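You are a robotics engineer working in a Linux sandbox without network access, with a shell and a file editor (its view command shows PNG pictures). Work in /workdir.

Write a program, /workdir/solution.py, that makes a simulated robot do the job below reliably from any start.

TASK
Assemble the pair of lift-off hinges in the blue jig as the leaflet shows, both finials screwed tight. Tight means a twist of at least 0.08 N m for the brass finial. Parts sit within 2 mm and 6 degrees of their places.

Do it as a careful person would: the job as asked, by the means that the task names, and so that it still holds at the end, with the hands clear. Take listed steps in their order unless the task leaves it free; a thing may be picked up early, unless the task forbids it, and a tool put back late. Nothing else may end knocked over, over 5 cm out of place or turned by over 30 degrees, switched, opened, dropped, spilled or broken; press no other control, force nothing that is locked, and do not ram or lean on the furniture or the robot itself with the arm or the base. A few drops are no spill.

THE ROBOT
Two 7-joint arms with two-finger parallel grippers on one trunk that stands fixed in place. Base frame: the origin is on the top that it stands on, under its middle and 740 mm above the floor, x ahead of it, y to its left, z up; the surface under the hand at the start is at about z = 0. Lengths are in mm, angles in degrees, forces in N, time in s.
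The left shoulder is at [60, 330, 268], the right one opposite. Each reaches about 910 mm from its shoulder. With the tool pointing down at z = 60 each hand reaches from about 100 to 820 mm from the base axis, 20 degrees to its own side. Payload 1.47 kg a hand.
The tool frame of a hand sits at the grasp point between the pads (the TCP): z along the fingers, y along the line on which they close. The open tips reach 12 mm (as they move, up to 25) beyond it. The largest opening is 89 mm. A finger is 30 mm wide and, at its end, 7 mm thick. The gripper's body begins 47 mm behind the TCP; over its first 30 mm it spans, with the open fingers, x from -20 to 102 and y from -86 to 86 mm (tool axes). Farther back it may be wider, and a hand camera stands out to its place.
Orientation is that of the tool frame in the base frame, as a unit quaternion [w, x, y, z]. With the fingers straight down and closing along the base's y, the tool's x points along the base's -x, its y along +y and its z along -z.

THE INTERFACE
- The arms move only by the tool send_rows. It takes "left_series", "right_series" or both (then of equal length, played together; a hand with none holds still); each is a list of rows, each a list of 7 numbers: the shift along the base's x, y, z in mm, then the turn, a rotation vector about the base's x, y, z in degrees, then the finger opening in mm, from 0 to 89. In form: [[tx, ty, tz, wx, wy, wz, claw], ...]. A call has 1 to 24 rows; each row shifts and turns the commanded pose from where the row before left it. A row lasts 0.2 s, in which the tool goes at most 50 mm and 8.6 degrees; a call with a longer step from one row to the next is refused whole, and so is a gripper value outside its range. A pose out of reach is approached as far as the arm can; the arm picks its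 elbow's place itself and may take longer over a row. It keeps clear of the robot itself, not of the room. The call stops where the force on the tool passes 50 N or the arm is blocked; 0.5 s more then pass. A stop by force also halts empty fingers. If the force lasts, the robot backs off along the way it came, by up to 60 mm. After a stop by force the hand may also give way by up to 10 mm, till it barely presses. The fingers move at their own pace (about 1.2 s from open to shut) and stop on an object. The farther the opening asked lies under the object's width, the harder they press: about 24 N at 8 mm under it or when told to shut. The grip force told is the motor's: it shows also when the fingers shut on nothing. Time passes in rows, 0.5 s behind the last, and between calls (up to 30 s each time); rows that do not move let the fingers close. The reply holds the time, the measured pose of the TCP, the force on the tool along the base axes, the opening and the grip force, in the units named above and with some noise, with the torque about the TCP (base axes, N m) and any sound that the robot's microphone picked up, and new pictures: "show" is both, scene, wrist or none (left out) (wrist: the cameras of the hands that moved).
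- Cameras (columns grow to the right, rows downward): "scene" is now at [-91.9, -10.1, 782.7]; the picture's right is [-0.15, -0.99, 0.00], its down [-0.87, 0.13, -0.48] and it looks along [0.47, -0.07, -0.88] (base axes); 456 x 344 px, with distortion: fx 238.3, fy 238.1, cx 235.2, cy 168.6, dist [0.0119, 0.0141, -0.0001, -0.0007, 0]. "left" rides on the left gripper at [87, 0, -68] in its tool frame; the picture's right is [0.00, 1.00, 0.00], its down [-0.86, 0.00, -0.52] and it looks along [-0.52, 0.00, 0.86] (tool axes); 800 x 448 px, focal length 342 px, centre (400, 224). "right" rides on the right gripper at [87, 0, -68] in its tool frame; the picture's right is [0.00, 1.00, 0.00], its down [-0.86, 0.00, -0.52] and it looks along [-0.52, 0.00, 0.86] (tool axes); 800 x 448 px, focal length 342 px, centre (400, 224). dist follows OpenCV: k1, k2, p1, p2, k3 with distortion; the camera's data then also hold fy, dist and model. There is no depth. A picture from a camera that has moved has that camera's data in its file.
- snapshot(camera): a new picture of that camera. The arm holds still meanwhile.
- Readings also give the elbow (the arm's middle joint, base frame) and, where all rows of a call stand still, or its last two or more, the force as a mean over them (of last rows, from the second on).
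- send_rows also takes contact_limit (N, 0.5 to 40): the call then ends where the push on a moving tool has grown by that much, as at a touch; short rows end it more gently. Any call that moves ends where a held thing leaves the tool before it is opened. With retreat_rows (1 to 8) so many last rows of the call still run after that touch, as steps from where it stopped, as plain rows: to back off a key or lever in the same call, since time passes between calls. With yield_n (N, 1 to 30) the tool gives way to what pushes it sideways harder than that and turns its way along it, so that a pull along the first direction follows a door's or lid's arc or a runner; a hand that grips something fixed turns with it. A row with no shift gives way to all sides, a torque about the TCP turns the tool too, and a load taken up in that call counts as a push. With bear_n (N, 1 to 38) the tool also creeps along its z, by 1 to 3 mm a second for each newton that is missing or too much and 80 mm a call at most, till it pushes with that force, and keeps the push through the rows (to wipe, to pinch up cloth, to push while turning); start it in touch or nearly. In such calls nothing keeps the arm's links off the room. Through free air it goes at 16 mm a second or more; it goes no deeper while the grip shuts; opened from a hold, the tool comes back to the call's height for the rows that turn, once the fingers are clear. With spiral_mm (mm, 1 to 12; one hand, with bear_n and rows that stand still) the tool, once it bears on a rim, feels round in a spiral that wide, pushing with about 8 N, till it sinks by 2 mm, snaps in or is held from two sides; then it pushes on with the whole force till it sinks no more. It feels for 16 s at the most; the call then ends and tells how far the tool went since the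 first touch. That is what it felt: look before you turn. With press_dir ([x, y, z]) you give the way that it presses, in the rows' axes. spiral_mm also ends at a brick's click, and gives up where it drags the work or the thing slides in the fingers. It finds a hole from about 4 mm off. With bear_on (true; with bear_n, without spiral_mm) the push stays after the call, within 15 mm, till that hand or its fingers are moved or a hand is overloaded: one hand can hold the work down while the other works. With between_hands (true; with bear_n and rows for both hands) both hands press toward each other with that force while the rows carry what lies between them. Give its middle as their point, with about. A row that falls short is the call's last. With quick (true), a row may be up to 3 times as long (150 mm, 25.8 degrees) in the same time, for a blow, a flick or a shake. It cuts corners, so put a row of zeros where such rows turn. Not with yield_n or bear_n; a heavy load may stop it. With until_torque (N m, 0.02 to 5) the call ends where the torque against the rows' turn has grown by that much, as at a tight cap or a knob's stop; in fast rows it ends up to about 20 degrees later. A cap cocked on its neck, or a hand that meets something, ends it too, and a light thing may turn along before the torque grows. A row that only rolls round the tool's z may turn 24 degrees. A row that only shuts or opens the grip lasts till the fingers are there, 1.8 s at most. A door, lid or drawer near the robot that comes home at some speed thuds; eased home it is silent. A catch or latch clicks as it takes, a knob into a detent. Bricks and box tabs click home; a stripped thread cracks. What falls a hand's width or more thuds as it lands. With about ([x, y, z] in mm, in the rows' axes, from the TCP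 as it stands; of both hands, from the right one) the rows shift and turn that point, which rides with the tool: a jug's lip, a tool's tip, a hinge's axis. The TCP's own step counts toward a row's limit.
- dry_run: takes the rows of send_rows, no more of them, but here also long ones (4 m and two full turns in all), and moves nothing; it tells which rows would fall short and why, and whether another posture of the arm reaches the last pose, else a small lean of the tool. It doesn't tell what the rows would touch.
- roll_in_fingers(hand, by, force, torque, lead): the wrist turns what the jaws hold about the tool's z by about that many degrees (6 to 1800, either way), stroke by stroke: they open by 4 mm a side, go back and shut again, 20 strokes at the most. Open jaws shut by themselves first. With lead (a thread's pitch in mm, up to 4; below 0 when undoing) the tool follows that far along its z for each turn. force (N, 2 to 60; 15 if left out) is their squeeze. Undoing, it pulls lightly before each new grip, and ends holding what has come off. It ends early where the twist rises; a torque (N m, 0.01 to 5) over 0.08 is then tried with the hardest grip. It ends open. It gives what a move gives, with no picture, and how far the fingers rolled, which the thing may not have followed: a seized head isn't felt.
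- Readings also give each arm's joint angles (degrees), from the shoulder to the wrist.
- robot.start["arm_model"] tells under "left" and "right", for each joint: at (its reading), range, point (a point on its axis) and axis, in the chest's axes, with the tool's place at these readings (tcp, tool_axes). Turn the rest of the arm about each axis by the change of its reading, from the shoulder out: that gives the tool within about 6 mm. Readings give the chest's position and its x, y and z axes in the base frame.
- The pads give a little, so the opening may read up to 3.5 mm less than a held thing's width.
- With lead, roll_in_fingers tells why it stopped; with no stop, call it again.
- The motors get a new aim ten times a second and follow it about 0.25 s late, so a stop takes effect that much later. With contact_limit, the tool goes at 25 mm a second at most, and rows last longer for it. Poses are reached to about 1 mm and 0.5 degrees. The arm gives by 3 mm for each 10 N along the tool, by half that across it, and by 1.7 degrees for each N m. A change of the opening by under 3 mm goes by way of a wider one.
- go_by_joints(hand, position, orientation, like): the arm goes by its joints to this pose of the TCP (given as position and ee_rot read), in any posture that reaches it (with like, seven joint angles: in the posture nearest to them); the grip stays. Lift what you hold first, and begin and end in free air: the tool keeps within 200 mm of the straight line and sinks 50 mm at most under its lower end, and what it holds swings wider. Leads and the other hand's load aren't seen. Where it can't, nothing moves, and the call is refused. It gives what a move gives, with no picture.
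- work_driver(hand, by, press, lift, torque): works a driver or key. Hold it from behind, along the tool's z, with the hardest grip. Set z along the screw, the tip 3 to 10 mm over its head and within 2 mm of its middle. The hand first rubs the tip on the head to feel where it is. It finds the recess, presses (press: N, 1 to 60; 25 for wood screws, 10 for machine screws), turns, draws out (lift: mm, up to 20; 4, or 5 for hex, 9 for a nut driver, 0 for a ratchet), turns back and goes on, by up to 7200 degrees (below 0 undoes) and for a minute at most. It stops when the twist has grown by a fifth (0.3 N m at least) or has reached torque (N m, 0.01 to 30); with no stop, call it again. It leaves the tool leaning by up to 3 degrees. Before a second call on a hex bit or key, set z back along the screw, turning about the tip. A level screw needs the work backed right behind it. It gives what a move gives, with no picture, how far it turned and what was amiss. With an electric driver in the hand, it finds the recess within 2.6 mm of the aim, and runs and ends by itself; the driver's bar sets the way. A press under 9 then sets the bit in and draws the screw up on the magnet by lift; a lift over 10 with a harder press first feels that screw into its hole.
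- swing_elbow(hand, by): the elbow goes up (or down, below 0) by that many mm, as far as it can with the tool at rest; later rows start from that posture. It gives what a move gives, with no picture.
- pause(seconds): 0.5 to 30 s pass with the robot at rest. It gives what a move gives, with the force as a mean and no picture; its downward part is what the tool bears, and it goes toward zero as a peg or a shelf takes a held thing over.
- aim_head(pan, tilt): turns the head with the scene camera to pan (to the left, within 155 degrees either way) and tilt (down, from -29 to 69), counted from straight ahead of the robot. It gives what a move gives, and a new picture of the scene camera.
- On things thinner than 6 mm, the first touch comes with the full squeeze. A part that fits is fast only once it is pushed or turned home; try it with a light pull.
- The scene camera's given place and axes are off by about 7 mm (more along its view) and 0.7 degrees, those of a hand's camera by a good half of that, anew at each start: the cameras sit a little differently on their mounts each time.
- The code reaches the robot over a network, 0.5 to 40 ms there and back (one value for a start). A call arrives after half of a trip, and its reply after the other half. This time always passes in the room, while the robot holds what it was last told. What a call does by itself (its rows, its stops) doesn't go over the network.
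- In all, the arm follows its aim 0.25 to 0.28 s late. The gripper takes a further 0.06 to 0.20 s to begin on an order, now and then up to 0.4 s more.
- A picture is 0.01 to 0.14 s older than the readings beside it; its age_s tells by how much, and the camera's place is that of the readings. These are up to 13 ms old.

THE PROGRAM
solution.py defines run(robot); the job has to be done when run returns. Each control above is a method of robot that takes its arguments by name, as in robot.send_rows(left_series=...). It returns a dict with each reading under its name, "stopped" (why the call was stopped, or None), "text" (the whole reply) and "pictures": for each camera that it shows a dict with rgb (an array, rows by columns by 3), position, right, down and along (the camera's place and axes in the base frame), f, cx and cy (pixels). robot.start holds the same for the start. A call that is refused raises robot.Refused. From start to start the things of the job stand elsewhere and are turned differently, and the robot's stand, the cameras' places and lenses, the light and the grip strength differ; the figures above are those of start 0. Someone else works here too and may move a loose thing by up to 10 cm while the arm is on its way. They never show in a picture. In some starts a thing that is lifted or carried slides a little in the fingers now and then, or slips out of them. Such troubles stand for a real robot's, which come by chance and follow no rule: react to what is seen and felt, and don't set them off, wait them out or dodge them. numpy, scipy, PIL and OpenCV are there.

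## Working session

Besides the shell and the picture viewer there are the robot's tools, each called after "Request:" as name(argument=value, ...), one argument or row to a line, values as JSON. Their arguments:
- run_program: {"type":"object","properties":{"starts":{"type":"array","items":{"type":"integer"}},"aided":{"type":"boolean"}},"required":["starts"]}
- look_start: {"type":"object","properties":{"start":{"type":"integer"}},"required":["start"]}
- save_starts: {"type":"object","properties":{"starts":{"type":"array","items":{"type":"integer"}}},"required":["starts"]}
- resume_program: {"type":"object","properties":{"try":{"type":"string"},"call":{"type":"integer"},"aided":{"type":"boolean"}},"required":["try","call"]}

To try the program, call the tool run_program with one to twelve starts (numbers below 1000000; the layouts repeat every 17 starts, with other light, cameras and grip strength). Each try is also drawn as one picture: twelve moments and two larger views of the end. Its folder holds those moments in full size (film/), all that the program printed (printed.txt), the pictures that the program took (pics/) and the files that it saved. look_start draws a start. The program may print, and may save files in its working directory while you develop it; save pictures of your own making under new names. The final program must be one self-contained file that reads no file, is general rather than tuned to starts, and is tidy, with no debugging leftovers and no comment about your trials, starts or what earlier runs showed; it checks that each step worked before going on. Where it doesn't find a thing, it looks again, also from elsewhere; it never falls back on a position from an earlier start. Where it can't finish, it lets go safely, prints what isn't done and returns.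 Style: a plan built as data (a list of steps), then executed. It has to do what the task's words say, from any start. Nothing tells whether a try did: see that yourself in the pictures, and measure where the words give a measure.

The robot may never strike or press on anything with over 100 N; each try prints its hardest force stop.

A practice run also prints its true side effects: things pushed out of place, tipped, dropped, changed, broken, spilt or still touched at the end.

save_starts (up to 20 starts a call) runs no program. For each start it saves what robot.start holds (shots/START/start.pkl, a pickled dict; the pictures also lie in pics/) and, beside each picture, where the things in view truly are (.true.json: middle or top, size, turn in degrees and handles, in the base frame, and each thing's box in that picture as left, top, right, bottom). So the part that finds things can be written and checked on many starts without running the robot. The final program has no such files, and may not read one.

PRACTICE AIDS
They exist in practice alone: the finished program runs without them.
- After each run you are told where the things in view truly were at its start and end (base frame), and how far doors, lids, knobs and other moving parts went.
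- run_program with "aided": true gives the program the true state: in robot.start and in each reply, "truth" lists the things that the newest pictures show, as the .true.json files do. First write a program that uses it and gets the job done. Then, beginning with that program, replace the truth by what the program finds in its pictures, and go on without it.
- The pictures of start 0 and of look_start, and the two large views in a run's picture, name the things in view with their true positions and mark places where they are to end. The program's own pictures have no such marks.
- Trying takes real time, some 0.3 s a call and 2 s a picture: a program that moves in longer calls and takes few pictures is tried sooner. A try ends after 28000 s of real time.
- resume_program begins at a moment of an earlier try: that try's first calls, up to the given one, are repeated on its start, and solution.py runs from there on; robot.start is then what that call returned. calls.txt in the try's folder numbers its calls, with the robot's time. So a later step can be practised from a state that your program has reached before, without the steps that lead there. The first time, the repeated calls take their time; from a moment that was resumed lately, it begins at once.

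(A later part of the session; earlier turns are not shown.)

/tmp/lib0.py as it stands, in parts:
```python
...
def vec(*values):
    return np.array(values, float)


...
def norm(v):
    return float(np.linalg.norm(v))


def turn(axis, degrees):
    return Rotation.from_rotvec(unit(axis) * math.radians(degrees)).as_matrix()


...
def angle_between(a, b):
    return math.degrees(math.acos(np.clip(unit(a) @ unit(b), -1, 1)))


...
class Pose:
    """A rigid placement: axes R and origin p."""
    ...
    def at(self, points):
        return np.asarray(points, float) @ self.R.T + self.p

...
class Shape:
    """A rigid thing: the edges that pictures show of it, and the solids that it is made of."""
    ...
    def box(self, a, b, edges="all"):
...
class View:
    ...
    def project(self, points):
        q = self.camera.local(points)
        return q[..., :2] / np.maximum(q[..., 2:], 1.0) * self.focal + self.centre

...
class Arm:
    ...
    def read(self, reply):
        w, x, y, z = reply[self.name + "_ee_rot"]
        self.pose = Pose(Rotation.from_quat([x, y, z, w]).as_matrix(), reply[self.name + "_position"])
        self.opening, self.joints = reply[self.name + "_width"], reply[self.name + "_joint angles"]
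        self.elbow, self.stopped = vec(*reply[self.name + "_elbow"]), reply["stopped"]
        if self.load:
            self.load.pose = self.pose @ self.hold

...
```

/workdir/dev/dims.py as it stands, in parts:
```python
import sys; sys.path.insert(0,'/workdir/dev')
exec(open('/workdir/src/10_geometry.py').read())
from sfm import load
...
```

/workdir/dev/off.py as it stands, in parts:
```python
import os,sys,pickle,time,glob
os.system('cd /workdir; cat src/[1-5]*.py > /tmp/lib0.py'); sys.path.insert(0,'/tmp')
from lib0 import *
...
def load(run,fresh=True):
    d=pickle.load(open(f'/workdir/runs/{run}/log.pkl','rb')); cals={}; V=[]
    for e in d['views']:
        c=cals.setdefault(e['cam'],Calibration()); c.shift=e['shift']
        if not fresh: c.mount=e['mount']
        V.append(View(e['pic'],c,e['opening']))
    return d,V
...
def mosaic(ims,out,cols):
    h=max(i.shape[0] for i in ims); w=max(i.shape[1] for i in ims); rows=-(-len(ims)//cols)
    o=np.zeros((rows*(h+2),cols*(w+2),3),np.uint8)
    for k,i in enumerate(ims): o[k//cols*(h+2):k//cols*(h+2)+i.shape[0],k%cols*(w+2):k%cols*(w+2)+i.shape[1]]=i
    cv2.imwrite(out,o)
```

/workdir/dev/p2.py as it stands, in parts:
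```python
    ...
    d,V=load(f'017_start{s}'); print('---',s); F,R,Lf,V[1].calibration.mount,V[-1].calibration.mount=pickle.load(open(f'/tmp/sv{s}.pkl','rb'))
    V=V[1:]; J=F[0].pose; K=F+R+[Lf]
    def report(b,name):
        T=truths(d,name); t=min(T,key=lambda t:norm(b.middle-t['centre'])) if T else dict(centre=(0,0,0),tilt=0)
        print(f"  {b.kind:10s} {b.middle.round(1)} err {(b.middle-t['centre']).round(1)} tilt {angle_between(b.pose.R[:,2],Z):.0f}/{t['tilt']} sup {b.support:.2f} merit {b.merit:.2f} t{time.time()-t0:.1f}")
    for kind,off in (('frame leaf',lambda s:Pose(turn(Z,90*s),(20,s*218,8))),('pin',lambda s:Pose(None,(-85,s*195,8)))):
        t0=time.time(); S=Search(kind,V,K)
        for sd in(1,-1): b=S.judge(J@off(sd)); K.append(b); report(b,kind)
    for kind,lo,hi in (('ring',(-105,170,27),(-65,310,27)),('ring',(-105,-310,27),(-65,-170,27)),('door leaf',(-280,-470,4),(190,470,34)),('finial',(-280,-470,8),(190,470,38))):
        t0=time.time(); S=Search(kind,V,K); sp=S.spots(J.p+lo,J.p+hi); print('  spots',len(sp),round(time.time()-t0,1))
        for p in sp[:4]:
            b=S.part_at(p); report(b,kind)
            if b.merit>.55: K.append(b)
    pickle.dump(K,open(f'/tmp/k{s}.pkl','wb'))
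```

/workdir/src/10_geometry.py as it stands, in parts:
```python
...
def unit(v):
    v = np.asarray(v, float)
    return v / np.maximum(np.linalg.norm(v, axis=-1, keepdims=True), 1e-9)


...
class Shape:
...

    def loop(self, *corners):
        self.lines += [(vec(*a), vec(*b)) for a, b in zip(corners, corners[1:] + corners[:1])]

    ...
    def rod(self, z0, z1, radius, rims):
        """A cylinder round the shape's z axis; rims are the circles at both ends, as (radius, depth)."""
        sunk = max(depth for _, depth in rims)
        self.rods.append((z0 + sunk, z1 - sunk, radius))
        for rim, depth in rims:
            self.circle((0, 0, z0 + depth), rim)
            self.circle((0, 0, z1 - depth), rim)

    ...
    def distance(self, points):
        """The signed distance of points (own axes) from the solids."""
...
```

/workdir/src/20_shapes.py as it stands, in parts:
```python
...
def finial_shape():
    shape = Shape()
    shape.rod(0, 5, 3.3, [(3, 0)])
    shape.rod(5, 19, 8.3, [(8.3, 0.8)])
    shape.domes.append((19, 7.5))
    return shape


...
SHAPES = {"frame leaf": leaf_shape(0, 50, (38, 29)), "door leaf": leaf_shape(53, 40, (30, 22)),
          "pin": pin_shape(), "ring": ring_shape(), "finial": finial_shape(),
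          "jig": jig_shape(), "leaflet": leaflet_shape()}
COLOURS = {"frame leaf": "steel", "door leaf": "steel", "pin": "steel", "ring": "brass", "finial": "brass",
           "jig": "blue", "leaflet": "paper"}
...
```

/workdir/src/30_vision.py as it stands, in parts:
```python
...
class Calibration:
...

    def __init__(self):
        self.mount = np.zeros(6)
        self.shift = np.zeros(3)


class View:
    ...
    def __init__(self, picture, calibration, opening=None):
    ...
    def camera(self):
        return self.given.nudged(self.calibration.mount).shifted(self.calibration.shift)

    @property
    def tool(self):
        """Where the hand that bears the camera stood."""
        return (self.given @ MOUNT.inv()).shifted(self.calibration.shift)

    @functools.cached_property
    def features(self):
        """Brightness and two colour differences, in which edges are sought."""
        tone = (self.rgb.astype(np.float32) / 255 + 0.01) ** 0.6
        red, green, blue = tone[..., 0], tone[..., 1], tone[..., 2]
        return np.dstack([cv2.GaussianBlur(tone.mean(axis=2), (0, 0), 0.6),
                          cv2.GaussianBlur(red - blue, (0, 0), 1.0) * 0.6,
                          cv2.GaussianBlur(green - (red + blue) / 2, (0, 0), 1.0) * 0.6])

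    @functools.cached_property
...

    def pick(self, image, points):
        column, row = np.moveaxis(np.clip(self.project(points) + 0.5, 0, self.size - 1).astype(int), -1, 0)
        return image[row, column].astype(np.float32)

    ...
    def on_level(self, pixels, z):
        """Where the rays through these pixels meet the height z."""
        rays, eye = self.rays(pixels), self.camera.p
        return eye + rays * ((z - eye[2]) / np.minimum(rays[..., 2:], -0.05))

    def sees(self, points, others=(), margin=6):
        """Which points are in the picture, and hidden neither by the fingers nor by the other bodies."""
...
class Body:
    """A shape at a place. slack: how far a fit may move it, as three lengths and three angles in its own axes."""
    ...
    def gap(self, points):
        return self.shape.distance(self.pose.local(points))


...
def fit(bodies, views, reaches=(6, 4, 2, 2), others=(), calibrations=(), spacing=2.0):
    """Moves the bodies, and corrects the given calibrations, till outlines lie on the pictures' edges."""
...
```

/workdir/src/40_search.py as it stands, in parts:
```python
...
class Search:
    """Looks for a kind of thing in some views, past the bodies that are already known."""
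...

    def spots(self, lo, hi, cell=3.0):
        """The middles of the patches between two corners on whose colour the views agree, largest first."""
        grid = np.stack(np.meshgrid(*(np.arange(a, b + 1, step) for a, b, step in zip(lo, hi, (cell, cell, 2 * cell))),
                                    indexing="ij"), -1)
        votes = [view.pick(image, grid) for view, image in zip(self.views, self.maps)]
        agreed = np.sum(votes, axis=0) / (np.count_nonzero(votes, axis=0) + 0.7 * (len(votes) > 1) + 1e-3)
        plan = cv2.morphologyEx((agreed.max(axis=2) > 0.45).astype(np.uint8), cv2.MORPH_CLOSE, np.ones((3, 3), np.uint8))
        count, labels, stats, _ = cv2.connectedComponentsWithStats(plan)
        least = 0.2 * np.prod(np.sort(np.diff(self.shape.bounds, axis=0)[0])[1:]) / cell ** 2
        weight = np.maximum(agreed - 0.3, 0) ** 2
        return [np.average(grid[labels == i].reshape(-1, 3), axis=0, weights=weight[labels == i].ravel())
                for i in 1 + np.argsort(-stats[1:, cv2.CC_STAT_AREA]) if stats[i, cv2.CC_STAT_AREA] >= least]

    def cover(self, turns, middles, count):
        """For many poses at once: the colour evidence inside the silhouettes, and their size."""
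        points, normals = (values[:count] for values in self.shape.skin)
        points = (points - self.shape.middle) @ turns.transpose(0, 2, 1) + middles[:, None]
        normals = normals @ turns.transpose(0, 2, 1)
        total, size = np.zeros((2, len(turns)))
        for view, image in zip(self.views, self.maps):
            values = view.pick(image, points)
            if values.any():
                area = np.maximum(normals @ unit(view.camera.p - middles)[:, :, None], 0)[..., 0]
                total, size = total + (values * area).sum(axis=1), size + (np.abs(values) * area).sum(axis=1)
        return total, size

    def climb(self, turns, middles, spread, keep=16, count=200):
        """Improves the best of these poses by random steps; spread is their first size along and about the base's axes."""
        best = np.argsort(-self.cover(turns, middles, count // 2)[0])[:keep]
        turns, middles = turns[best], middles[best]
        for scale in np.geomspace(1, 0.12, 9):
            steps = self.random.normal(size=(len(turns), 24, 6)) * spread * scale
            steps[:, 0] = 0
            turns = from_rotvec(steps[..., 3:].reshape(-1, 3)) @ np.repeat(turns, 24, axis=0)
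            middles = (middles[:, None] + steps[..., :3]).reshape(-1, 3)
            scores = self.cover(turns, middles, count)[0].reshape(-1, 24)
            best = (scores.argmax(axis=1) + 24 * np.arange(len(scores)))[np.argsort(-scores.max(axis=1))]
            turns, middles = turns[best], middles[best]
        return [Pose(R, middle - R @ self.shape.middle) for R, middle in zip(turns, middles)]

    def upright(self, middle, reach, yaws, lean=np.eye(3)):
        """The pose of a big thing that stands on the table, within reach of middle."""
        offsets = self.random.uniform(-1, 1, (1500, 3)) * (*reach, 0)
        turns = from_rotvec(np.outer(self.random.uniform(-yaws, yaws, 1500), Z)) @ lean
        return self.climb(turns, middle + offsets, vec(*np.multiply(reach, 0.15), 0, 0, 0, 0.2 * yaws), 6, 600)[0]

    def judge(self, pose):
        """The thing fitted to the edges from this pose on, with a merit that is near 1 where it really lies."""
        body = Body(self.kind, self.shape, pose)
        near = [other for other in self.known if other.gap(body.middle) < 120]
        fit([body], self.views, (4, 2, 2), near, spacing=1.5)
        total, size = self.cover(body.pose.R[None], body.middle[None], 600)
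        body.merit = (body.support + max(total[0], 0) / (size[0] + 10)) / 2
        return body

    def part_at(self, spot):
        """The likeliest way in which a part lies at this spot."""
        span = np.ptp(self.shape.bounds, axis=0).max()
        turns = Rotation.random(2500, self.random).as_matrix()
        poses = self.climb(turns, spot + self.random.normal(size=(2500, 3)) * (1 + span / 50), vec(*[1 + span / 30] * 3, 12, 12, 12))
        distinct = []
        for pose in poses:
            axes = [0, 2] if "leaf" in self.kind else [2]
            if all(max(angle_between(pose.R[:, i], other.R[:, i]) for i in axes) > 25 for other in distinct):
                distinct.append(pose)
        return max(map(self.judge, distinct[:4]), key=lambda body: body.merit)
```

View /tmp/m.png

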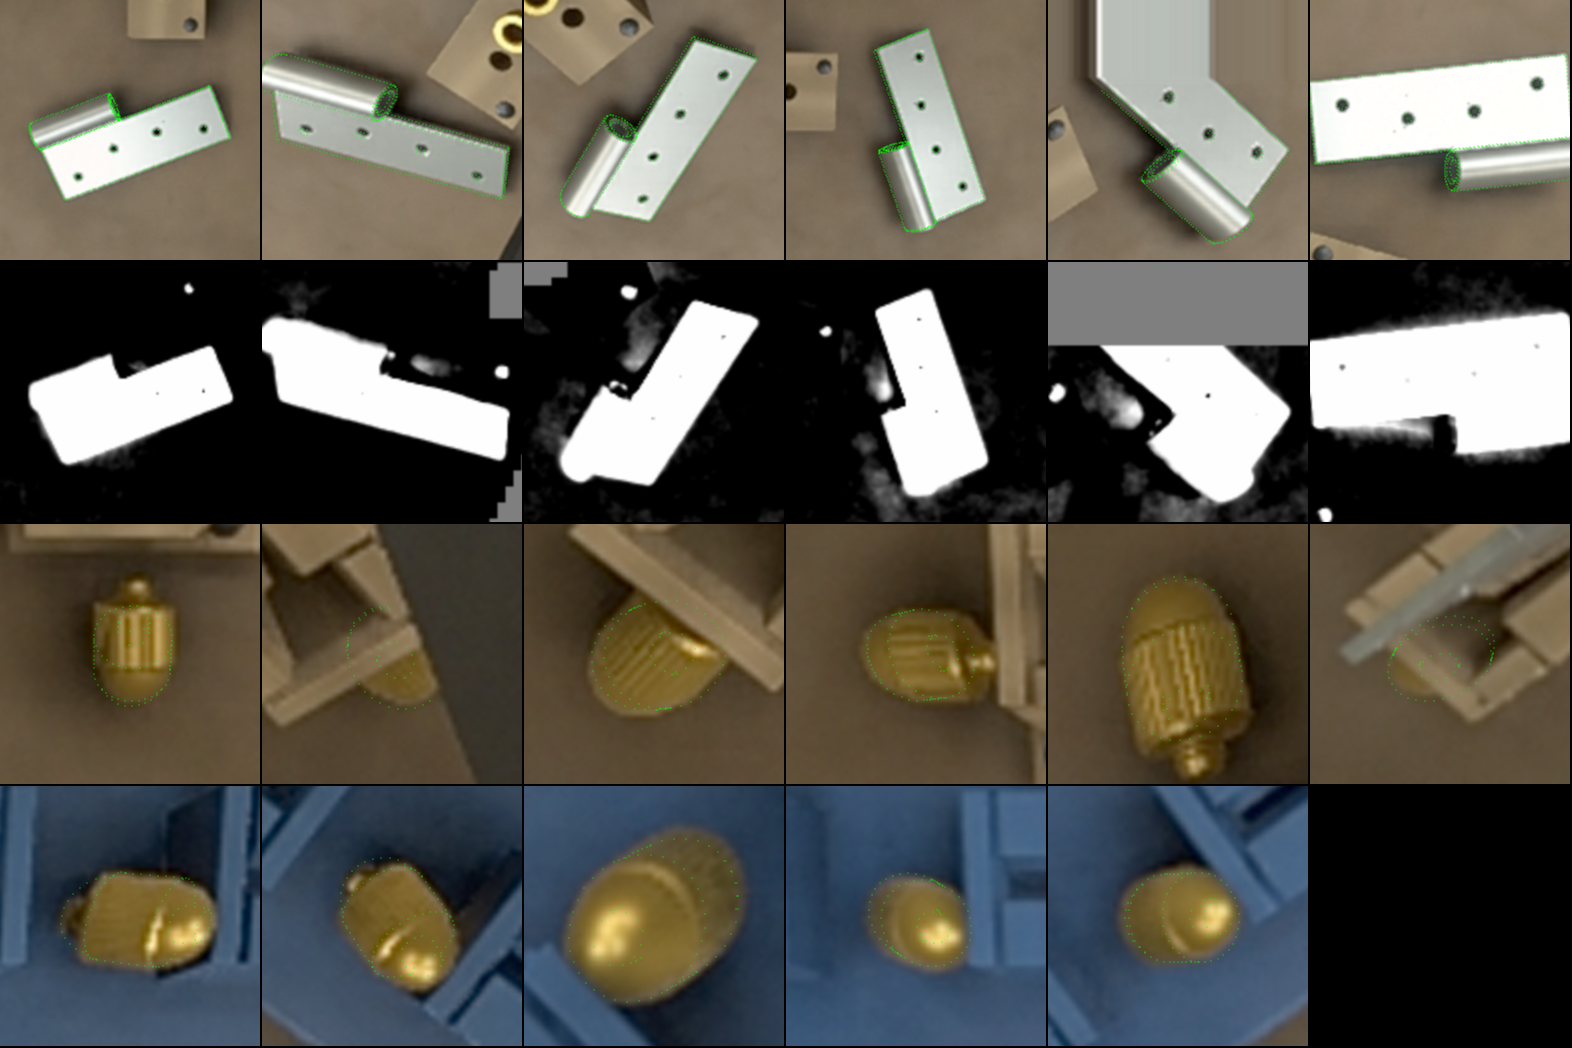

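```bash
cd /workdir; python3 - <<'E'
s=open('src/30_vision.py').read()
a=s.index("    @functools.cached_property\n    def floor"); b=s.index("    def pick(")
s=s[:a]+'''    def patches(self, level):
        """For each patch of 4 x 4 pixels, the point behind it at this height."""
        return self.on_level(np.stack(np.meshgrid(*(np.arange(1.5, size, 4) for size in self.size)), -1), level)

    def uncovered(self, bodies, level=0.0):
        points = self.patches(level)
        return self.sees(points.reshape(-1, 3), bodies, 0).reshape(points.shape[:2])

    @functools.cached_property
    def colours(self):
        """For each colour, how well each pixel fits it, from -1 to 1. The table top serves as white balance."""
        red, green, blue = np.moveaxis(np.log(cv2.GaussianBlur(self.rgb.astype(np.float32), (0, 0), 0.8) + 4), -1, 0)
        tones, floor = np.dstack([blue - red, green - (red + blue) / 2, green]), self.patches(0)
        table = (np.abs(floor[..., 0] - 275) < 145) & (np.abs(floor[..., 1]) < 600) & self.uncovered([])
        cool, yellow, light = np.moveaxis(tones - np.median(tones[2::4, 2::4][table | ~table.any()], axis=0), -1, 0)
        grey = np.minimum((cool - 0.18) / 0.07, (0.7 - cool) / 0.1)
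        fits = {"steel": np.minimum(grey, (light + 0.5) / 0.2), "paper": np.minimum(grey + 0.5, (light - 0.3) / 0.1),
                "brass": np.minimum((yellow - 0.16) / 0.06, (-cool - 0.15) / 0.15), "blue": (cool - 0.8) / 0.15}
        return {name: np.clip(values, -1, 1).astype(np.float16) for name, values in fits.items()}

    def evidence(self, colour, free):
        """The fit to a colour on the free patches, and 0 elsewhere."""
        free = cv2.erode(free.astype(np.uint8), np.ones((3, 3), np.uint8), borderValue=0)
        return self.colours[colour] * cv2.resize(free, self.rgb.shape[1::-1], interpolation=cv2.INTER_NEAREST)

'''+s[b:]
open('src/30_vision.py','w').write(s)
s=open('src/40_search.py').read()
a=s.index("    def __init__"); b=s.index("    def spots")
s=s[:a]+'''    def __init__(self, kind, views, known, spot=None):
        self.kind, self.shape, self.random = kind, SHAPES[kind], np.random.default_rng(1)
        self.near = [] if spot is None else [body for body in known if body.gap(spot) < 90]
        if spot is not None:
            views = [view for view in views if view.sees(spot[None])[0]]
            views = sorted(views, key=lambda view: norm(view.camera.p - spot))[:5]
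        self.views, self.maps = views, []
        for view in views:
            free = view.uncovered([body for body in known if body.kind not in FIXTURES])
            if self.near:
                free &= view.uncovered([body for body in self.near if body.kind in FIXTURES], spot[2] + 4)
            self.maps.append(view.evidence(COLOURS[kind], free))

'''+s[b:]
a=s.index("    def judge")
s=s[:a]+'''    def judge(self, pose):
        """The thing fitted to the edges from this pose on, with a merit that is near 1 where it really lies."""
        body = Body(self.kind, self.shape, pose)
        fit([body], self.views, (5, 3, 2, 2), self.near, spacing=1.5)
        total, size = self.cover(body.pose.R[None], body.middle[None], 600)
        body.merit = body.support * (3 + total[0] / (size[0] + 10)) / 4
        return body

    def part_at(self, spot):
        """The likeliest way in which a part lies at this spot."""
        span, middle = np.ptp(self.shape.bounds, axis=0).max(), self.shape.middle
        turns = Rotation.random(3000, self.random).as_matrix()
        middles = spot + self.random.normal(size=(3000, 3)) * (1 + span / 40)
        poses = self.climb(turns, middles, vec(*[2 + span / 30] * 3, 14, 14, 14))
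        axes = [0, 2] if "leaf" in self.kind else [2]
        flips = [turn(axis, 180) for axis in {"ring": (), "pin": (), "finial": (X,)}.get(self.kind, (X, Y, Z))]
        poses[1:1] = [poses[0] @ Pose(flip, middle - flip @ middle) for flip in flips]
        distinct = []
        for pose in poses:
            if all(max(angle_between(pose.R[:, i], other.R[:, i]) for i in axes) > 25 for other in distinct):
                distinct.append(pose)
        bodies = [self.judge(pose) for pose in distinct[:7]]
        self.all = bodies
        return max(bodies, key=lambda body: body.merit - (self.kind == "finial" and body.pose.R[2, 2] < -0.5))
'''
open('src/40_search.py','w').write(s)
s=open('src/20_shapes.py').read()
s=s.replace('''COLOURS = {''','''FIXTURES = ("jig", "rack", "block")
COLOURS = {''')
open('src/20_shapes.py','w').write(s)
s=open('dev/p2.py').read()
s=s.replace("""        t0=time.time(); S=Search(kind,V,K)
        for sd in(1,-1): b=S.judge(J@off(sd)); K.append(b); report(b,kind)""","""        t0=time.time()
        for sd in(1,-1): b=Search(kind,V,K,(J@off(sd)).at(SHAPES[kind].middle)).judge(J@off(sd)); K.append(b)""")
s=s.replace("b=S.part_at(p); report(b,kind)","S=Search(kind,V,K,p); b=S.part_at(p); kind=='ring' or report(b,kind,[(round(angle_between(o.pose.R[:,2],b.pose.R[:,2])),round(float(o.merit),2)) for o in sorted(S.all,key=lambda o:-o.merit)[:4]])").replace("def report(b,name)","def report(b,name,more='')").replace("""t{time.time()-t0:.1f}")""","""t{time.time()-t0:.1f}",more)""").replace("b.merit>.55","b.merit>.45").replace("; print('  spots',len(sp),round(time.time()-t0,1))","")
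s=s.replace("K=F+R+[Lf]","back=Shape(); back.box((0,-210,0),(100,210,270)); K=F+R+[Lf,Body('stand',back,Pose(Lf.pose.R@turn(Y,-29.5),Lf.pose.p*(1,1,0))@Pose(None,(140,0,0)))]")
open('dev/p2.py','w').write(s)
E
export OMP_NUM_THREADS=1 OPENBLAS_NUM_THREADS=1; python3 dev/p2.py 0 1 2 3 4 5 > /tmp/o1 & python3 dev/p2.py 6 7 8 9 10 11 > /tmp/o2; wait; cat /tmp/o1 /tmp/o2 | sed 's/  */ /g'
```

```text
--- 0
 door leaf [ 374.6 -476.7 4.8] err [ 1.6 -5.7 -0.2] tilt 90/90 sup 0.48 merit 0.47 t3.4 [(0, 0.47), (2, 0.45), (177, 0.41), (176, 0.34)]
 door leaf [273.9 277.9 3.8] err [ 2.9 8.9 -3.2] tilt 87/85 sup 0.29 merit 0.28 t5.3 [(0, 0.28), (2, 0.24), (26, 0.23), (3, 0.22)]
 finial [408.1 294.8 13.3] err [ 0.1 -0.2 0.3] tilt 4/0 sup 0.77 merit 0.75 t2.3 [(0, 0.75), (178, 0.69), (158, 0.5)]
 finial [ 446.1 -269.5 13.8] err [ 0.1 -0.5 0.8] tilt 4/0 sup 0.74 merit 0.70 t3.2 [(0, 0.7), (175, 0.6), (172, 0.53), (23, 0.46)]
--- 1
 door leaf [368.6 158.8 3.3] err [ 0.6 -1.2 -1.7] tilt 90/90 sup 0.40 merit 0.36 t2.7 [(0, 0.36), (166, 0.23), (14, 0.21), (22, 0.21)]
 door leaf [ 363.4 -391.8 12.5] err [-0.6 1.2 4.5] tilt 87/93 sup 0.45 merit 0.41 t4.2 [(0, 0.41), (169, 0.24), (144, 0.23), (137, 0.21)]
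 finial [259.4 332.6 8.7] err [0.4 0.6 0.7] tilt 87/90 sup 0.67 merit 0.66 t2.2 [(0, 0.66), (43, 0.56), (151, 0.54), (114, 0.54)]
 finial [ 384.9 -366.9 12.9] err [-0.1 -0.9 -0.1] tilt 1/0 sup 0.79 merit 0.75 t3.2 [(0, 0.75), (6, 0.69), (166, 0.6), (77, 0.54)]
--- 2
 door leaf [116. 59. 3.9] err [-2. -1. -1.1] tilt 92/90 sup 0.50 merit 0.49 t2.4 [(0, 0.49), (10, 0.34), (4, 0.31), (170, 0.3)]
 door leaf [ 225.2 -442.2 -3.2] err [ 1.2 -10.2 -8.2] tilt 94/90 sup 0.30 merit 0.27 t3.6 [(0, 0.27), (175, 0.26), (178, 0.24), (175, 0.22)]
 door leaf [ 513. -290.1 19.2] err [289. 141.9 14.2] tilt 117/90 sup 0.48 merit 0.47 t4.3 [(0, 0.47), (165, 0.43), (174, 0.39), (2, 0.27)]
 finial [349.8 318.1 11.5] err [-0.2 2.1 3.5] tilt 48/90 sup 0.66 merit 0.65 t2.3 [(0, 0.65), (165, 0.64), (125, 0.59), (170, 0.57)]
 finial [322.7 -78. 21.3] err [ 0.7 -2. 0.3] tilt 31/52 sup 0.63 merit 0.59 t3.7 [(0, 0.59), (177, 0.56), (35, 0.55), (111, 0.4)]
--- 3
 door leaf [ 352. -186.6 4.2] err [-4. -8.6 -3.8] tilt 87/83 sup 0.30 merit 0.29 t2.7 [(0, 0.29), (3, 0.26), (173, 0.26), (165, 0.21)]
 door leaf [304.3 72.8 18.3] err [-0.7 0.8 0.3] tilt 104/105 sup 0.51 merit 0.50 t4.4 [(0, 0.5), (172, 0.24), (8, 0.22), (161, 0.21)]
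 door leaf [487.3 59.9 1.1] err [182.3 -12.1 -16.9] tilt 128/105 sup 0.22 merit 0.21 t4.8 [(0, 0.21), (143, 0.2), (142, 0.14), (164, 0.14)]
 finial [358.3 -54.9 14.1] err [0.3 0.1 1.1] tilt 1/0 sup 0.72 merit 0.66 t2.2 [(0, 0.66), (178, 0.59), (174, 0.57)]
 finial [ 381.2 -281. 14. ] err [ 0.2 -0. 1. ] tilt 2/0 sup 0.79 merit 0.73 t3.2 [(0, 0.73), (177, 0.62)]
--- 4
 door leaf [421.7 4.6 2.1] err [-3.3 0.6 -2.9] tilt 94/90 sup 0.31 merit 0.29 t2.5 [(0, 0.29), (4, 0.27), (5, 0.23), (6, 0.21)]
 door leaf [188.7 262.7 2. ] err [ 2.7 2.7 -3. ] tilt 92/90 sup 0.39 merit 0.37 t3.8 [(0, 0.37), (6, 0.27), (12, 0.23), (172, 0.22)]
 door leaf [ 65.5 -41.4 43.6] err [-120.5 -301.4 38.6] tilt 21/90 sup 0.11 merit 0.09 t4.8 [(0, 0.09), (4, 0.09), (33, 0.09), (178, 0.08)]
 finial [ 438.5 -238.8 14.2] err [-0.5 0.2 1.2] tilt 3/0 sup 0.76 merit 0.74 t1.8 [(0, 0.74), (178, 0.64), (70, 0.44), (147, 0.43)]
 finial [200. 182.1 12.8] err [-0. 0.1 -0.2] tilt 6/0 sup 0.64 merit 0.57 t2.7 [(0, 0.57), (6, 0.55), (174, 0.48)]
--- 5
 door leaf [ 484.5 -247.6 7.4] err [307.5 177.4 2.4] tilt 92/90 sup 0.43 merit 0.43 t1.7 [(0, 0.43), (179, 0.32), (10, 0.15), (167, 0.12)]
 door leaf [215.6 282.8 13. ] err [ 0.6 -2.2 8. ] tilt 89/90 sup 0.46 merit 0.41 t3.0 [(0, 0.41), (172, 0.3), (5, 0.29), (169, 0.29)]
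 door leaf [ 172.6 -424.5 -1.5] err [-4.4 0.5 -6.5] tilt 94/90 sup 0.33 merit 0.31 t4.2 [(0, 0.31), (4, 0.29), (176, 0.22), (174, 0.21)]
 finial [ 400.7 -329. 14. ] err [-0.3 -0. 1. ] tilt 4/0 sup 0.75 merit 0.69 t1.9 [(0, 0.69), (178, 0.63)]
 finial [270.2 -65.9 12.9] err [ 0.2 -0.9 -0.1] tilt 5/0 sup 0.64 merit 0.56 t2.8 [(0, 0.56), (178, 0.52), (81, 0.34)]
--- 6
 door leaf [ 424.9 -473.1 3.4] err [ 3.9 4.9 -5.6] tilt 88/91 sup 0.33 merit 0.30 t2.7 [(0, 0.3), (163, 0.3), (16, 0.28), (162, 0.27)]
 door leaf [312.6 227.2 10.7] err [ 8.6 -3.8 1.7] tilt 93/90 sup 0.33 merit 0.32 t4.5 [(0, 0.32), (58, 0.29), (9, 0.29), (7, 0.27)]
 finial [ 328. -510.5 13.7] err [-0. -0.5 0.7] tilt 2/0 sup 0.86 merit 0.76 t2.0 [(0, 0.76), (176, 0.66), (9, 0.65), (155, 0.59)]
 finial [ 405. -107. 14.1] err [0. 0. 1.1] tilt 0/0 sup 0.85 merit 0.78 t3.2 [(0, 0.78), (175, 0.67), (154, 0.48)]
--- 7
 door leaf [397.3 211.8 11. ] err [ 0.3 -0.2 2. ] tilt 92/88 sup 0.53 merit 0.50 t3.1 [(0, 0.5), (177, 0.36), (5, 0.36), (170, 0.28)]
 door leaf [ 235.2 -271.9 -4.5] err [ 1.2 1.1 -9.5] tilt 78/90 sup 0.32 merit 0.31 t4.7 [(0, 0.31), (13, 0.26), (18, 0.26), (160, 0.26)]
 door leaf [515.6 -23.2 22.4] err [ 118.6 -235.2 13.4] tilt 65/88 sup 0.45 merit 0.44 t5.5 [(0, 0.44), (177, 0.33), (171, 0.31), (162, 0.19)]
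 finial [382. 470.3 14.7] err [ 0. -0.7 1.7] tilt 3/0 sup 0.78 merit 0.77 t2.3 [(0, 0.77), (179, 0.72), (144, 0.58)]
 finial [ 208.7 -202.8 13.5] err [0.7 0.2 0.5] tilt 9/0 sup 0.61 merit 0.56 t3.3 [(0, 0.56), (166, 0.55), (38, 0.32)]
--- 8
 door leaf [ 433.3 -415.2 7.2] err [ 0.3 -0.2 2.2] tilt 90/90 sup 0.64 merit 0.62 t2.5 [(0, 0.62), (179, 0.44), (1, 0.3), (180, 0.29)]
 door leaf [167.8 93.7 4.3] err [-0.2 -0.3 -0.7] tilt 90/90 sup 0.68 merit 0.67 t4.0 [(0, 0.67), (9, 0.29), (13, 0.24), (11, 0.23)]
 door leaf [ 500.8 -290.1 4.8] err [ 67.8 124.9 -0.2] tilt 84/90 sup 0.61 merit 0.61 t5.0 [(0, 0.61), (173, 0.41), (8, 0.37), (176, 0.26)]
 door leaf [511.7 93.7 8.7] err [343.7 -0.3 3.7] tilt 106/90 sup 0.40 merit 0.37 t5.9 [(0, 0.37), (178, 0.34), (156, 0.24), (167, 0.21)]
 finial [ 446.3 -337.2 10.2] err [2.3 0.8 2.2] tilt 55/90 sup 0.55 merit 0.53 t2.3 [(0, 0.53), (170, 0.49), (121, 0.47)]
 finial [444.1 288. 13.7] err [1.1 1. 0.7] tilt 4/0 sup 0.66 merit 0.63 t3.3 [(0, 0.63), (179, 0.6), (138, 0.41), (55, 0.32)]
--- 9
 door leaf [277.5 85. 7.9] err [ 8.5 4. -1.1] tilt 87/88 sup 0.33 merit 0.33 t2.7 [(0, 0.33), (1, 0.3), (178, 0.26), (6, 0.25)]
 door leaf [401.8 -55.6 3.1] err [ 8.8 3.4 -5.9] tilt 90/95 sup 0.27 merit 0.26 t4.2 [(0, 0.26), (2, 0.25), (178, 0.24), (178, 0.2)]
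 finial [ 339.1 -416.1 13.6] err [0.1 0.9 0.6] tilt 32/0 sup 0.56 merit 0.49 t2.1 [(153, 0.64), (173, 0.52), (0, 0.49), (133, 0.46)]
 finial [169.3 17.9 11.4] err [ 0.3 -0.1 -1.6] tilt 12/0 sup 0.64 merit 0.57 t2.9 [(0, 0.57), (178, 0.54), (36, 0.44), (49, 0.38)]
--- 10
 door leaf [115.3 136.3 0.6] err [ 6.3 -1.7 -4.4] tilt 85/90 sup 0.28 merit 0.27 t2.0 [(0, 0.27), (1, 0.24), (6, 0.23), (170, 0.22)]
 door leaf [215.9 15. 5.4] err [-0.1 -0. 0.4] tilt 90/90 sup 0.80 merit 0.79 t3.1 [(0, 0.79), (180, 0.64), (1, 0.38), (179, 0.36)]
 finial [ 305. -358.7 10. ] err [0. 0.3 2. ] tilt 70/90 sup 0.64 merit 0.63 t2.1 [(0, 0.63), (174, 0.62), (106, 0.6), (143, 0.6)]
 finial [183.8 14.9 14.3] err [2.8 1.9 1.3] tilt 34/0 sup 0.53 merit 0.48 t3.1 [(126, 0.56), (131, 0.49), (0, 0.48), (38, 0.47)]
--- 11
 door leaf [412.4 5.1 4.6] err [-6.6 -2.9 -2.4] tilt 79/85 sup 0.32 merit 0.31 t2.8 [(0, 0.31), (7, 0.3), (7, 0.28), (172, 0.27)]
 door leaf [ 81.4 -448.5 6.6] err [0.4 0.5 1.6] tilt 90/90 sup 0.75 merit 0.75 t4.0 [(0, 0.75), (180, 0.51), (174, 0.29), (1, 0.25)]
 finial [163.5 157.8 12.6] err [-0.5 -0.2 -0.4] tilt 2/0 sup 0.72 merit 0.66 t1.8 [(0, 0.66), (10, 0.6), (162, 0.49)]
 finial [ 249.4 -281.6 13. ] err [0.4 0.4 0. ] tilt 5/0 sup 0.66 merit 0.58 t3.0 [(0, 0.58), (176, 0.54)]
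```

```bash
cd /workdir; python3 - <<'E'
s=open('src/40_search.py').read()
s=s.replace('''        for scale in np.geomspace(1, 0.12, 9):
            steps = self.random.normal(size=(len(turns), 24, 6)) * spread * scale
''','''        for scale in np.geomspace(1, 0.15, 16):
            steps = self.random.normal(size=(len(turns), 24, 6)) * spread * scale
            steps *= self.random.random(steps.shape) < 0.45
''')
s=s.replace("keep=16, count=200","keep=12, count=300").replace("count // 2","100")
s=s.replace("vec(*[2 + span / 30] * 3, 14, 14, 14)","vec(*[2 + span / 20] * 3, 18, 18, 18)")
s=s.replace('''    def judge(self, pose):''','''    def judge(self, pose, reaches=(4, 2, 2)):''').replace("(5, 3, 2, 2)","reaches")
s=s.replace("self.judge(pose) for pose in distinct[:7]","self.judge(pose, (3 + span // 12, 3 + span // 30, 3, 2, 2)) for pose in distinct[:6]")
s=s.replace("        return body\n","        body.total=total[0]\n        return body\n")
open('src/40_search.py','w').write(s)
s=open('dev/p2.py').read()
s=s.replace("back.box((0,-210,0),(100,210,270)); K=F+R+[Lf,Body('stand',back,Pose(Lf.pose.R@turn(Y,-29.5),Lf.pose.p*(1,1,0))@Pose(None,(140,0,0)))]","back.box((0,-212,-6),(170,212,297)); K=F+R+[Body('leaflet',back,Lf.pose)]")
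s=s.replace("round(float(o.merit),2))","round(float(o.merit),2),int(o.total))").replace("[:4]])","[:3]])").replace("b.merit>.45","b.merit>.4")
s=s.replace("""print(f"  {b.kind:10s} {b.middle.round(1)} err""","""print(f"  {b.kind[:4]} err""").replace(" sup {b.support:.2f} merit {b.merit:.2f} t{time.time()-t0:.1f}","")
open('dev/p2.py','w').write(s)
E
export OMP_NUM_THREADS=1 OPENBLAS_NUM_THREADS=1; python3 dev/p2.py 0 1 2 3 4 5 > /tmp/o1 & python3 dev/p2.py 6 7 8 9 10 11 > /tmp/o2; wait; cat /tmp/o1 /tmp/o2 | sed 's/  */ /g; s/, /,/g'
```

```text
--- 0
 door err [-0. -0.2 1. ] tilt 90/90 [(0,0.71,616),(9,0.31,624),(169,0.27,446)]
 door err [-0.1 -0.4 0.4] tilt 85/85 [(0,0.71,977),(164,0.36,668),(11,0.28,917)]
 fini err [ 0.1 -0.2 0.3] tilt 4/0 [(0,0.76,495),(178,0.69,666),(136,0.45,555)]
 fini err [-0. -0.5 0.9] tilt 4/0 [(0,0.7,343),(175,0.6,447)]
--- 1
 door err [ 1.9 -0.3 0. ] tilt 87/90 [(0,0.48,698),(7,0.28,678),(173,0.26,533)]
 door err [ 3.8 7.4 -7.3] tilt 83/93 [(0,0.33,455),(3,0.27,363),(170,0.27,267)]
 fini err [0.3 0.5 1.1] tilt 89/90 [(0,0.75,578),(39,0.56,694),(140,0.54,707)]
 fini err [-0.1 -0.9 -0.3] tilt 1/0 [(0,0.75,348),(2,0.73,359),(166,0.6,455)]
--- 2
 door err [ 0.2 -0.6 0.3] tilt 90/90 [(0,0.78,763),(10,0.38,709),(165,0.32,545)]
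 door err [-0.2 -0. -0.4] tilt 89/90 [(0,0.71,941),(9,0.31,903),(168,0.31,726)]
 fini err [-0.2 2. 3.6] tilt 49/90 [(0,0.65,425),(164,0.64,523),(113,0.57,541)]
 fini err [ 1. -0.4 0.1] tilt 63/52 [(145,0.59,430),(0,0.57,256),(69,0.47,207)]
--- 3
 door err [ 0.1 0.5 -0.1] tilt 83/83 [(0,0.75,773),(10,0.29,725),(171,0.22,450)]
 door err [-2.3 8.6 -5.6] tilt 107/105 [(0,0.2,788),(171,0.2,494),(15,0.2,444)]
 fini err [0.3 0.1 1.1] tilt 1/0 [(0,0.66,381),(178,0.6,549)]
 fini err [ 0.2 -0.1 1. ] tilt 2/0 [(0,0.74,340),(176,0.63,453)]
--- 4
 door err [-0.1 0.5 0.8] tilt 90/90 [(0,0.72,856),(166,0.3,630),(176,0.29,537)]
 door err [ 7.9 6. -6.3] tilt 91/90 [(0,0.29,966),(177,0.23,659),(5,0.22,552)]
 door err [-119.8 -296.7 56.4] tilt 23/90 [(0,0.13,157),(2,0.12,158),(177,0.12,181)]
 fini err [-0.4 0.2 1.2] tilt 4/0 [(0,0.75,402),(178,0.64,527),(71,0.43,358)]
 fini err [ 0.2 0.5 -2.2] tilt 15/0 [(0,0.52,264),(176,0.48,354)]
--- 5
 door err [ 1.2 -2.6 -7.9] tilt 90/90 [(0,0.4,792),(163,0.37,865),(5,0.3,664)]
 door err [-0.6 -0. 0.7] tilt 90/90 [(0,0.72,949),(9,0.32,898),(174,0.28,642)]
 fini err [-0.3 -0. 0.9] tilt 4/0 [(0,0.67,351),(177,0.62,515)]
 fini err [ 0.2 -0.9 0.2] tilt 4/0 [(0,0.56,191),(177,0.51,282)]
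--- 6
 door err [ 3.3 15.2 -0.4] tilt 89/91 [(0,0.52,410),(18,0.41,529),(171,0.37,619)]
 door err [-0.5 -1. 0.7] tilt 90/90 [(0,0.79,834),(178,0.42,650),(8,0.32,761)]
 fini err [-0. -0.5 0.5] tilt 1/0 [(0,0.76,200),(2,0.76,222),(176,0.71,301)]
 fini err [0. 0. 1.1] tilt 1/0 [(0,0.78,353),(178,0.71,513)]
--- 7
 door err [-0.3 -0.3 1.3] tilt 92/88 [(0,0.58,789),(3,0.35,580),(172,0.29,806)]
 door err [ 0.5 -0.6 1.6] tilt 90/90 [(0,0.7,1047),(175,0.32,744),(13,0.29,985)]
 fini err [ 0. -0.7 1.7] tilt 3/0 [(0,0.77,494),(179,0.72,675),(128,0.56,624)]
 fini err [ 0.3 -0.1 -0.2] tilt 3/0 [(0,0.58,310),(172,0.56,446),(7,0.53,305)]
--- 8
 door err [ 0.3 -0.2 2.2] tilt 90/90 [(0,0.62,763),(8,0.31,726),(6,0.28,580)]
 door err [-0.2 -0.3 -0.7] tilt 90/90 [(0,0.67,944),(9,0.31,878),(10,0.29,820)]
 fini err [2.3 0.8 2.2] tilt 54/90 [(0,0.54,422),(170,0.49,567),(122,0.47,565)]
 fini err [1.2 1. 0.6] tilt 4/0 [(0,0.63,337),(179,0.6,455),(151,0.43,387)]
 fini err [-0.6 30.8 15.2] tilt 46/90 [(0,0.35,-1),(48,0.15,0),(122,0.15,0)]
--- 9
 door err [11.4 4.9 -1.1] tilt 87/88 [(0,0.36,1034),(179,0.3,806),(9,0.25,824)]
 door err [ 4.5 2.3 -9.5] tilt 95/95 [(0,0.28,755),(4,0.26,874),(172,0.21,590)]
 fini err [0.1 0.4 0.6] tilt 3/0 [(0,0.77,268),(178,0.66,285),(30,0.49,209)]
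 fini err [ 0.3 0.1 -1.3] tilt 8/0 [(175,0.66,424),(0,0.63,382)]
--- 10
 door err [-0. 0.2 0.8] tilt 90/90 [(0,0.76,1009),(176,0.3,724),(11,0.26,921)]
 door err [-0.1 -0. 0.4] tilt 90/90 [(0,0.79,853),(180,0.64,582),(1,0.39,523)]
 fini err [-0.6 0.3 -1.6] tilt 18/90 [(0,0.61,374),(16,0.59,418),(89,0.57,490)]
 fini err [ 2. 0.1 -3.9] tilt 3/0 [(155,0.53,357),(0,0.46,217),(97,0.38,261)]
--- 11
 door err [ 0.9 -0.5 -0.7] tilt 85/85 [(0,0.67,793),(175,0.36,627),(178,0.34,491)]
 door err [0.4 0.5 1.6] tilt 90/90 [(0,0.75,1015),(180,0.51,579),(175,0.3,567)]
 fini err [-0.2 -0.1 -1.4] tilt 7/0 [(0,0.62,417),(166,0.54,563)]
 fini err [ 0.2 0.4 -0.5] tilt 4/0 [(0,0.6,234),(166,0.41,329)]
```

```bash
cd /workdir; cat > /tmp/a.py <<'E'
import sys; sys.path.insert(0,'/workdir/dev')
from off import *
for k in ('finial','door leaf','ring','pin'):
    p,n=SHAPES[k].skin; print(k,len(p),n.sum(0),np.abs(n).sum(0)/2, np.histogram(p[:,2],8)[0])
E
python3 /tmp/a.py
```

```text
finial 600 [ 24.24  -2.16 -33.54] [140.54 132.82 106.93] [ 45 151  65  76  62  78  73  50]
door leaf 600 [ -4.24 -28.43   4.95] [ 63.45 240.92  19.42] [ 62  58  53  51  82  79 110 105]
ring 600 [12.1  17.53  5.08] [ 80.62  75.07 179.37] [212  26  26  36  29  35  28 208]
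pin 600 [-13.06   7.34   2.15] [187.24 176.79  15.36] [91 85 72 66 67 68 61 90]
```

```bash
cd /workdir; python3 - <<'E'
s=open('src/10_geometry.py').read()
a=s.index("    @functools.cached_property\n    def skin"); b=s.index("    def loop")
s=s[:a]+'''    @functools.cached_property
    def skin(self):
        """300 points spread evenly over the surface, and for each its share of the area, along the normal."""
        lo, hi = self.bounds
        depth = norm(hi - lo) / 100
        points = np.random.default_rng(0).uniform(lo - depth, hi + depth, (200000, 3))
        gap = self.distance(points)
        points, gap = (values[(gap > 0) & (gap < depth)][:12000] for values in (points, gap))
        normals = unit(np.stack([self.distance(points + 0.01 * axis) - gap for axis in (X, Y, Z)], -1))
        points = points - normals * gap[:, None]
        keys, nearest, owner, chosen = np.c_[points, 3 * depth * normals], np.full(len(points), np.inf), 0, []
        for i in range(300):
            chosen.append(nearest.argmax())
            apart = ((keys - keys[chosen[-1]]) ** 2).sum(axis=1)
            owner, nearest = np.where(apart < nearest, i, owner), np.minimum(apart, nearest)
        areas = np.stack([np.bincount(owner, normals[:, axis], 300) for axis in range(3)], -1)
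        return points[chosen], areas / len(points)

'''+s[b:]
open('src/10_geometry.py','w').write(s)
s=open('src/20_shapes.py').read()
s=s.replace("shape.rod(0, 5, 3.3, [(3, 0)])","shape.rod(0, 6, 3.3, [(3, 0)])")
open('src/20_shapes.py','w').write(s)
s=open('src/40_search.py').read()
a=s.index("    def cover"); b=s.index("    def climb")
s=s[:a]+'''    def cover(self, turns, middles):
        """For many poses at once: the colour evidence inside the silhouettes, and their size."""
        points, areas = self.shape.skin
        points = (points - self.shape.middle) @ turns.transpose(0, 2, 1) + middles[:, None]
        areas = areas @ turns.transpose(0, 2, 1)
        total, size = np.zeros((2, len(turns)))
        for view, image in zip(self.views, self.maps):
            values, sight = view.pick(image, points), (view.camera.p - middles) / 250
            seen = np.maximum(areas @ (sight / (sight ** 2).sum(axis=1, keepdims=True) ** 1.5)[:, :, None], 0)[..., 0]
            total, size = total + (values * seen).sum(axis=1), size + (np.abs(values) * seen).sum(axis=1)
        return total - size * 0.03 * np.maximum(-points[..., 2].min(axis=1), 0), size

'''+s[b:]
s=s.replace("keep=12, count=300","keep=12").replace("middles, 100)","middles)").replace("middles, count)","middles)").replace(", 6, 600)",", 6)").replace("body.middle[None], 600)","body.middle[None])").replace("size[0] + 10","size[0] + 0.01").replace("3000","1500").replace("body.total=total[0]","body.total=total[0]*100")
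open('src/40_search.py','w').write(s)
E
export OMP_NUM_THREADS=1 OPENBLAS_NUM_THREADS=1; python3 /tmp/a.py; rm /tmp/k*.pkl; python3 dev/p1.py 0 1 2 3 4 5 > /tmp/o1 & python3 dev/p1.py 6 7 8 9 10 11 > /tmp/o2; wait; cat /tmp/o1 /tmp/o2 | grep -v '^---\|^jig' | paste - - | cut -c33-;  python3 dev/p2.py 0 1 2 3 4 5 > /tmp/o1 & python3 dev/p2.py 6 7 8 9 10 11 > /tmp/o2; wait; cat /tmp/o1 /tmp/o2 | sed 's/  */ /g; s/, /,/g'
```

```text
finial 300 [ 0.   -0.01  0.  ] [0.24 0.24 0.15] [24 67 34 30 29 56 32 28]
door leaf 300 [ 0. -0.  0.] [0.1  0.4  0.04] [34 26 24 24 45 43 46 58]
ring 300 [0.   0.   0.01] [0.14 0.14 0.28] [106  16  15  14  16  14  15 104]
pin 300 [ 0.01 -0.    0.  ] [0.3  0.3  0.03] [47 40 33 32 33 33 34 48]
] [ 490.03 -146.78   10.33] [ 0.14 29.52 -5.45] 0.54 1.7	   truth foot [ 493.87 -145.59  133.  ] -5.0
448.33 -21.09   7.33] [-1.08 29.5   4.89] 0.59 1.6	   truth foot [448.87 -20.41 133.  ] 5.0
483.21 -89.5    8.54] [ 2.42 29.44 -7.09] 0.62 1.6	   truth foot [484.22 -91.24 133.  ] -7.0
] [ 437.41 -121.38    7.62] [ 0.77 29.55  5.52] 0.6 1.5	   truth foot [ 439.74 -130.73  133.  ] 4.0
478.84  33.58  10.72] [-0.73 29.51 -1.91] 0.41 1.7	   truth foot [482.51  34.68 133.  ] -1.0
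430.74 -50.29   8.16] [ 2.28 29.46 -8.46] 0.72 1.9	   truth foot [431.69 -49.9  133.  ] -9.0
473.67 -70.75   8.56] [ 1.64 29.48 -5.22] 0.54 1.7	   truth foot [475.03 -70.91 133.  ] -6.0
434.59 162.87   7.58] [-2.2  29.45  8.33] 0.71 1.7	   truth foot [435.69 162.9  133.  ] 9.0
437.73 -98.67   8.27] [ 1.1  29.51 -4.65] 0.66 1.5	   truth foot [438.87 -96.59 133.  ] -5.0
498.26 -88.74   7.1 ] [-1.88 29.5  -3.  ] 0.61 1.9	   truth foot [498.51 -94.32 133.  ] -1.0
439.22  93.75   5.69] [ 0.07 29.51  0.42] 0.85 1.7	   truth foot [439.5  94.  133. ] 0.0
] [ 474.23 -283.9     9.98] [-0.11 29.51 -3.52] 0.63 1.8	   truth foot [ 476.63 -282.95  133.  ] -3.0
--- 6
 door err [ 0.1 -0.6 -0.1] tilt 91/91 [(0,0.8,63),(180,0.63,41),(179,0.33,35)]
 door err [-0.5 -1. 0.7] tilt 90/90 [(0,0.8,84),(0,0.8,84),(180,0.58,52)]
 fini err [-0.1 -0.3 1.1] tilt 3/0 [(0,0.74,15),(177,0.67,12)]
 fini err [-0. 0. 1.1] tilt 1/0 [(0,0.78,38),(178,0.69,36)]
--- 7
 door err [-0.3 -0.4 0.7] tilt 88/88 [(0,0.72,72),(179,0.58,59),(179,0.55,59)]
 door err [ 0.5 -0.6 1.6] tilt 90/90 [(0,0.7,101),(180,0.49,69),(1,0.29,57)]
 fini err [ 0. -0.7 1.7] tilt 3/0 [(0,0.77,44),(174,0.66,41),(53,0.59,38)]
 fini err [1.1 0.5 1.6] tilt 10/0 [(0,0.54,34),(164,0.53,27)]
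--- 8
 door err [ 0.3 -0.2 2.2] tilt 90/90 [(0,0.61,60),(175,0.33,17),(1,0.29,22)]
 door err [-0.2 -0.3 -0.7] tilt 90/90 [(0,0.66,80),(176,0.39,37),(3,0.29,27)]
 fini err [0.9 0. 1.5] tilt 97/90 [(0,0.54,48),(168,0.52,42),(53,0.49,37)]
 fini err [1.2 1. 0.6] tilt 3/0 [(0,0.63,33),(179,0.58,30)]
--- 9
 door err [-0.1 0.8 0.8] tilt 88/88 [(0,0.75,121),(180,0.56,85),(1,0.3,88)]
 door err [0.2 0.6 0.5] tilt 94/95 [(0,0.79,84),(180,0.61,63),(177,0.37,57)]
 fini err [0.1 0.3 0.6] tilt 3/0 [(0,0.76,22),(177,0.64,19)]
 fini err [0.2 0.2 0.4] tilt 1/0 [(0,0.72,28),(179,0.64,21)]
--- 10
 door err [-0. 0.2 0.8] tilt 90/90 [(0,0.75,84),(0,0.75,84),(180,0.52,54)]
 door err [-0.1 -0. 0.4] tilt 90/90 [(0,0.79,66),(180,0.64,48),(179,0.36,35)]
 fini err [0.1 0.2 2. ] tilt 71/90 [(0,0.63,41),(173,0.54,39)]
 fini err [1.8 0.3 2.4] tilt 10/0 [(0,0.53,24),(27,0.47,21),(176,0.46,21)]
--- 11
 door err [ 0.9 -0.5 -0.7] tilt 85/85 [(0,0.67,57),(3,0.58,54),(179,0.51,38)]
 door err [0.4 0.5 1.6] tilt 90/90 [(0,0.75,62),(180,0.51,39),(175,0.29,35)]
 fini err [-0.5 -0.1 -0.6] tilt 0/0 [(0,0.68,38),(168,0.55,34)]
 fini err [ 0.3 0.2 -0.3] tilt 1/0 [(0,0.63,30),(178,0.56,22)]Traceback (most recent call last):
  File "/workdir/dev/p2.py", line 2, in <module>
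    from off import *
  File "/workdir/dev/off.py", line 4, in <module>
    np.set_printoptions(suppress=True, precision=2, linewidth=200)
    ^^
NameError: name 'np' is not defined
```

```bash
cd /workdir; python3 - <<'E'
s=open('dev/off.py').read()
s=s.replace("""os.system('cd /workdir; cat src/[1-5]*.py > /tmp/lib0.py'); sys.path.insert(0,'/tmp')""","""os.system(f'cd /workdir; cat src/[1-9]*.py > /tmp/lib{os.getpid()}.tmp; mv /tmp/lib{os.getpid()}.tmp /tmp/lib0.py'); sys.path.insert(0,'/tmp'); sys.dont_write_bytecode=True""")
open('dev/off.py','w').write(s)
E
cat > /tmp/a.py <<'E'
import sys; sys.path.insert(0,'/workdir/dev')
from off import *
ims=[]
for s in (0,1,2,4,6,7,9,10,11):
    d,V=load(f'017_start{s}'); v=V[0]; J=d['J']
    g=np.stack(np.meshgrid(np.arange(800,-100,-4.),np.arange(1000,-1000,-4.)+J[1],[0.],indexing='ij'),-1)[:,:,0]
    at=v.project(g).astype(np.float32); im=cv2.remap((255*(v.rgb[...,::-1]/255.)**.7).astype(np.uint8),at[...,0],at[...,1],cv2.INTER_LINEAR)
    for y in (-700,-600,-470,470,600,700): im[::3,(1000-y)//4]=(0,255,0)
    for x in (0,400,600): im[(800-x)//4,::3]=(0,255,255)
    ims.append(im)
mosaic(ims,'/tmp/m.png',3)
E
python3 /tmp/a.py
```

```text
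(no output)
```

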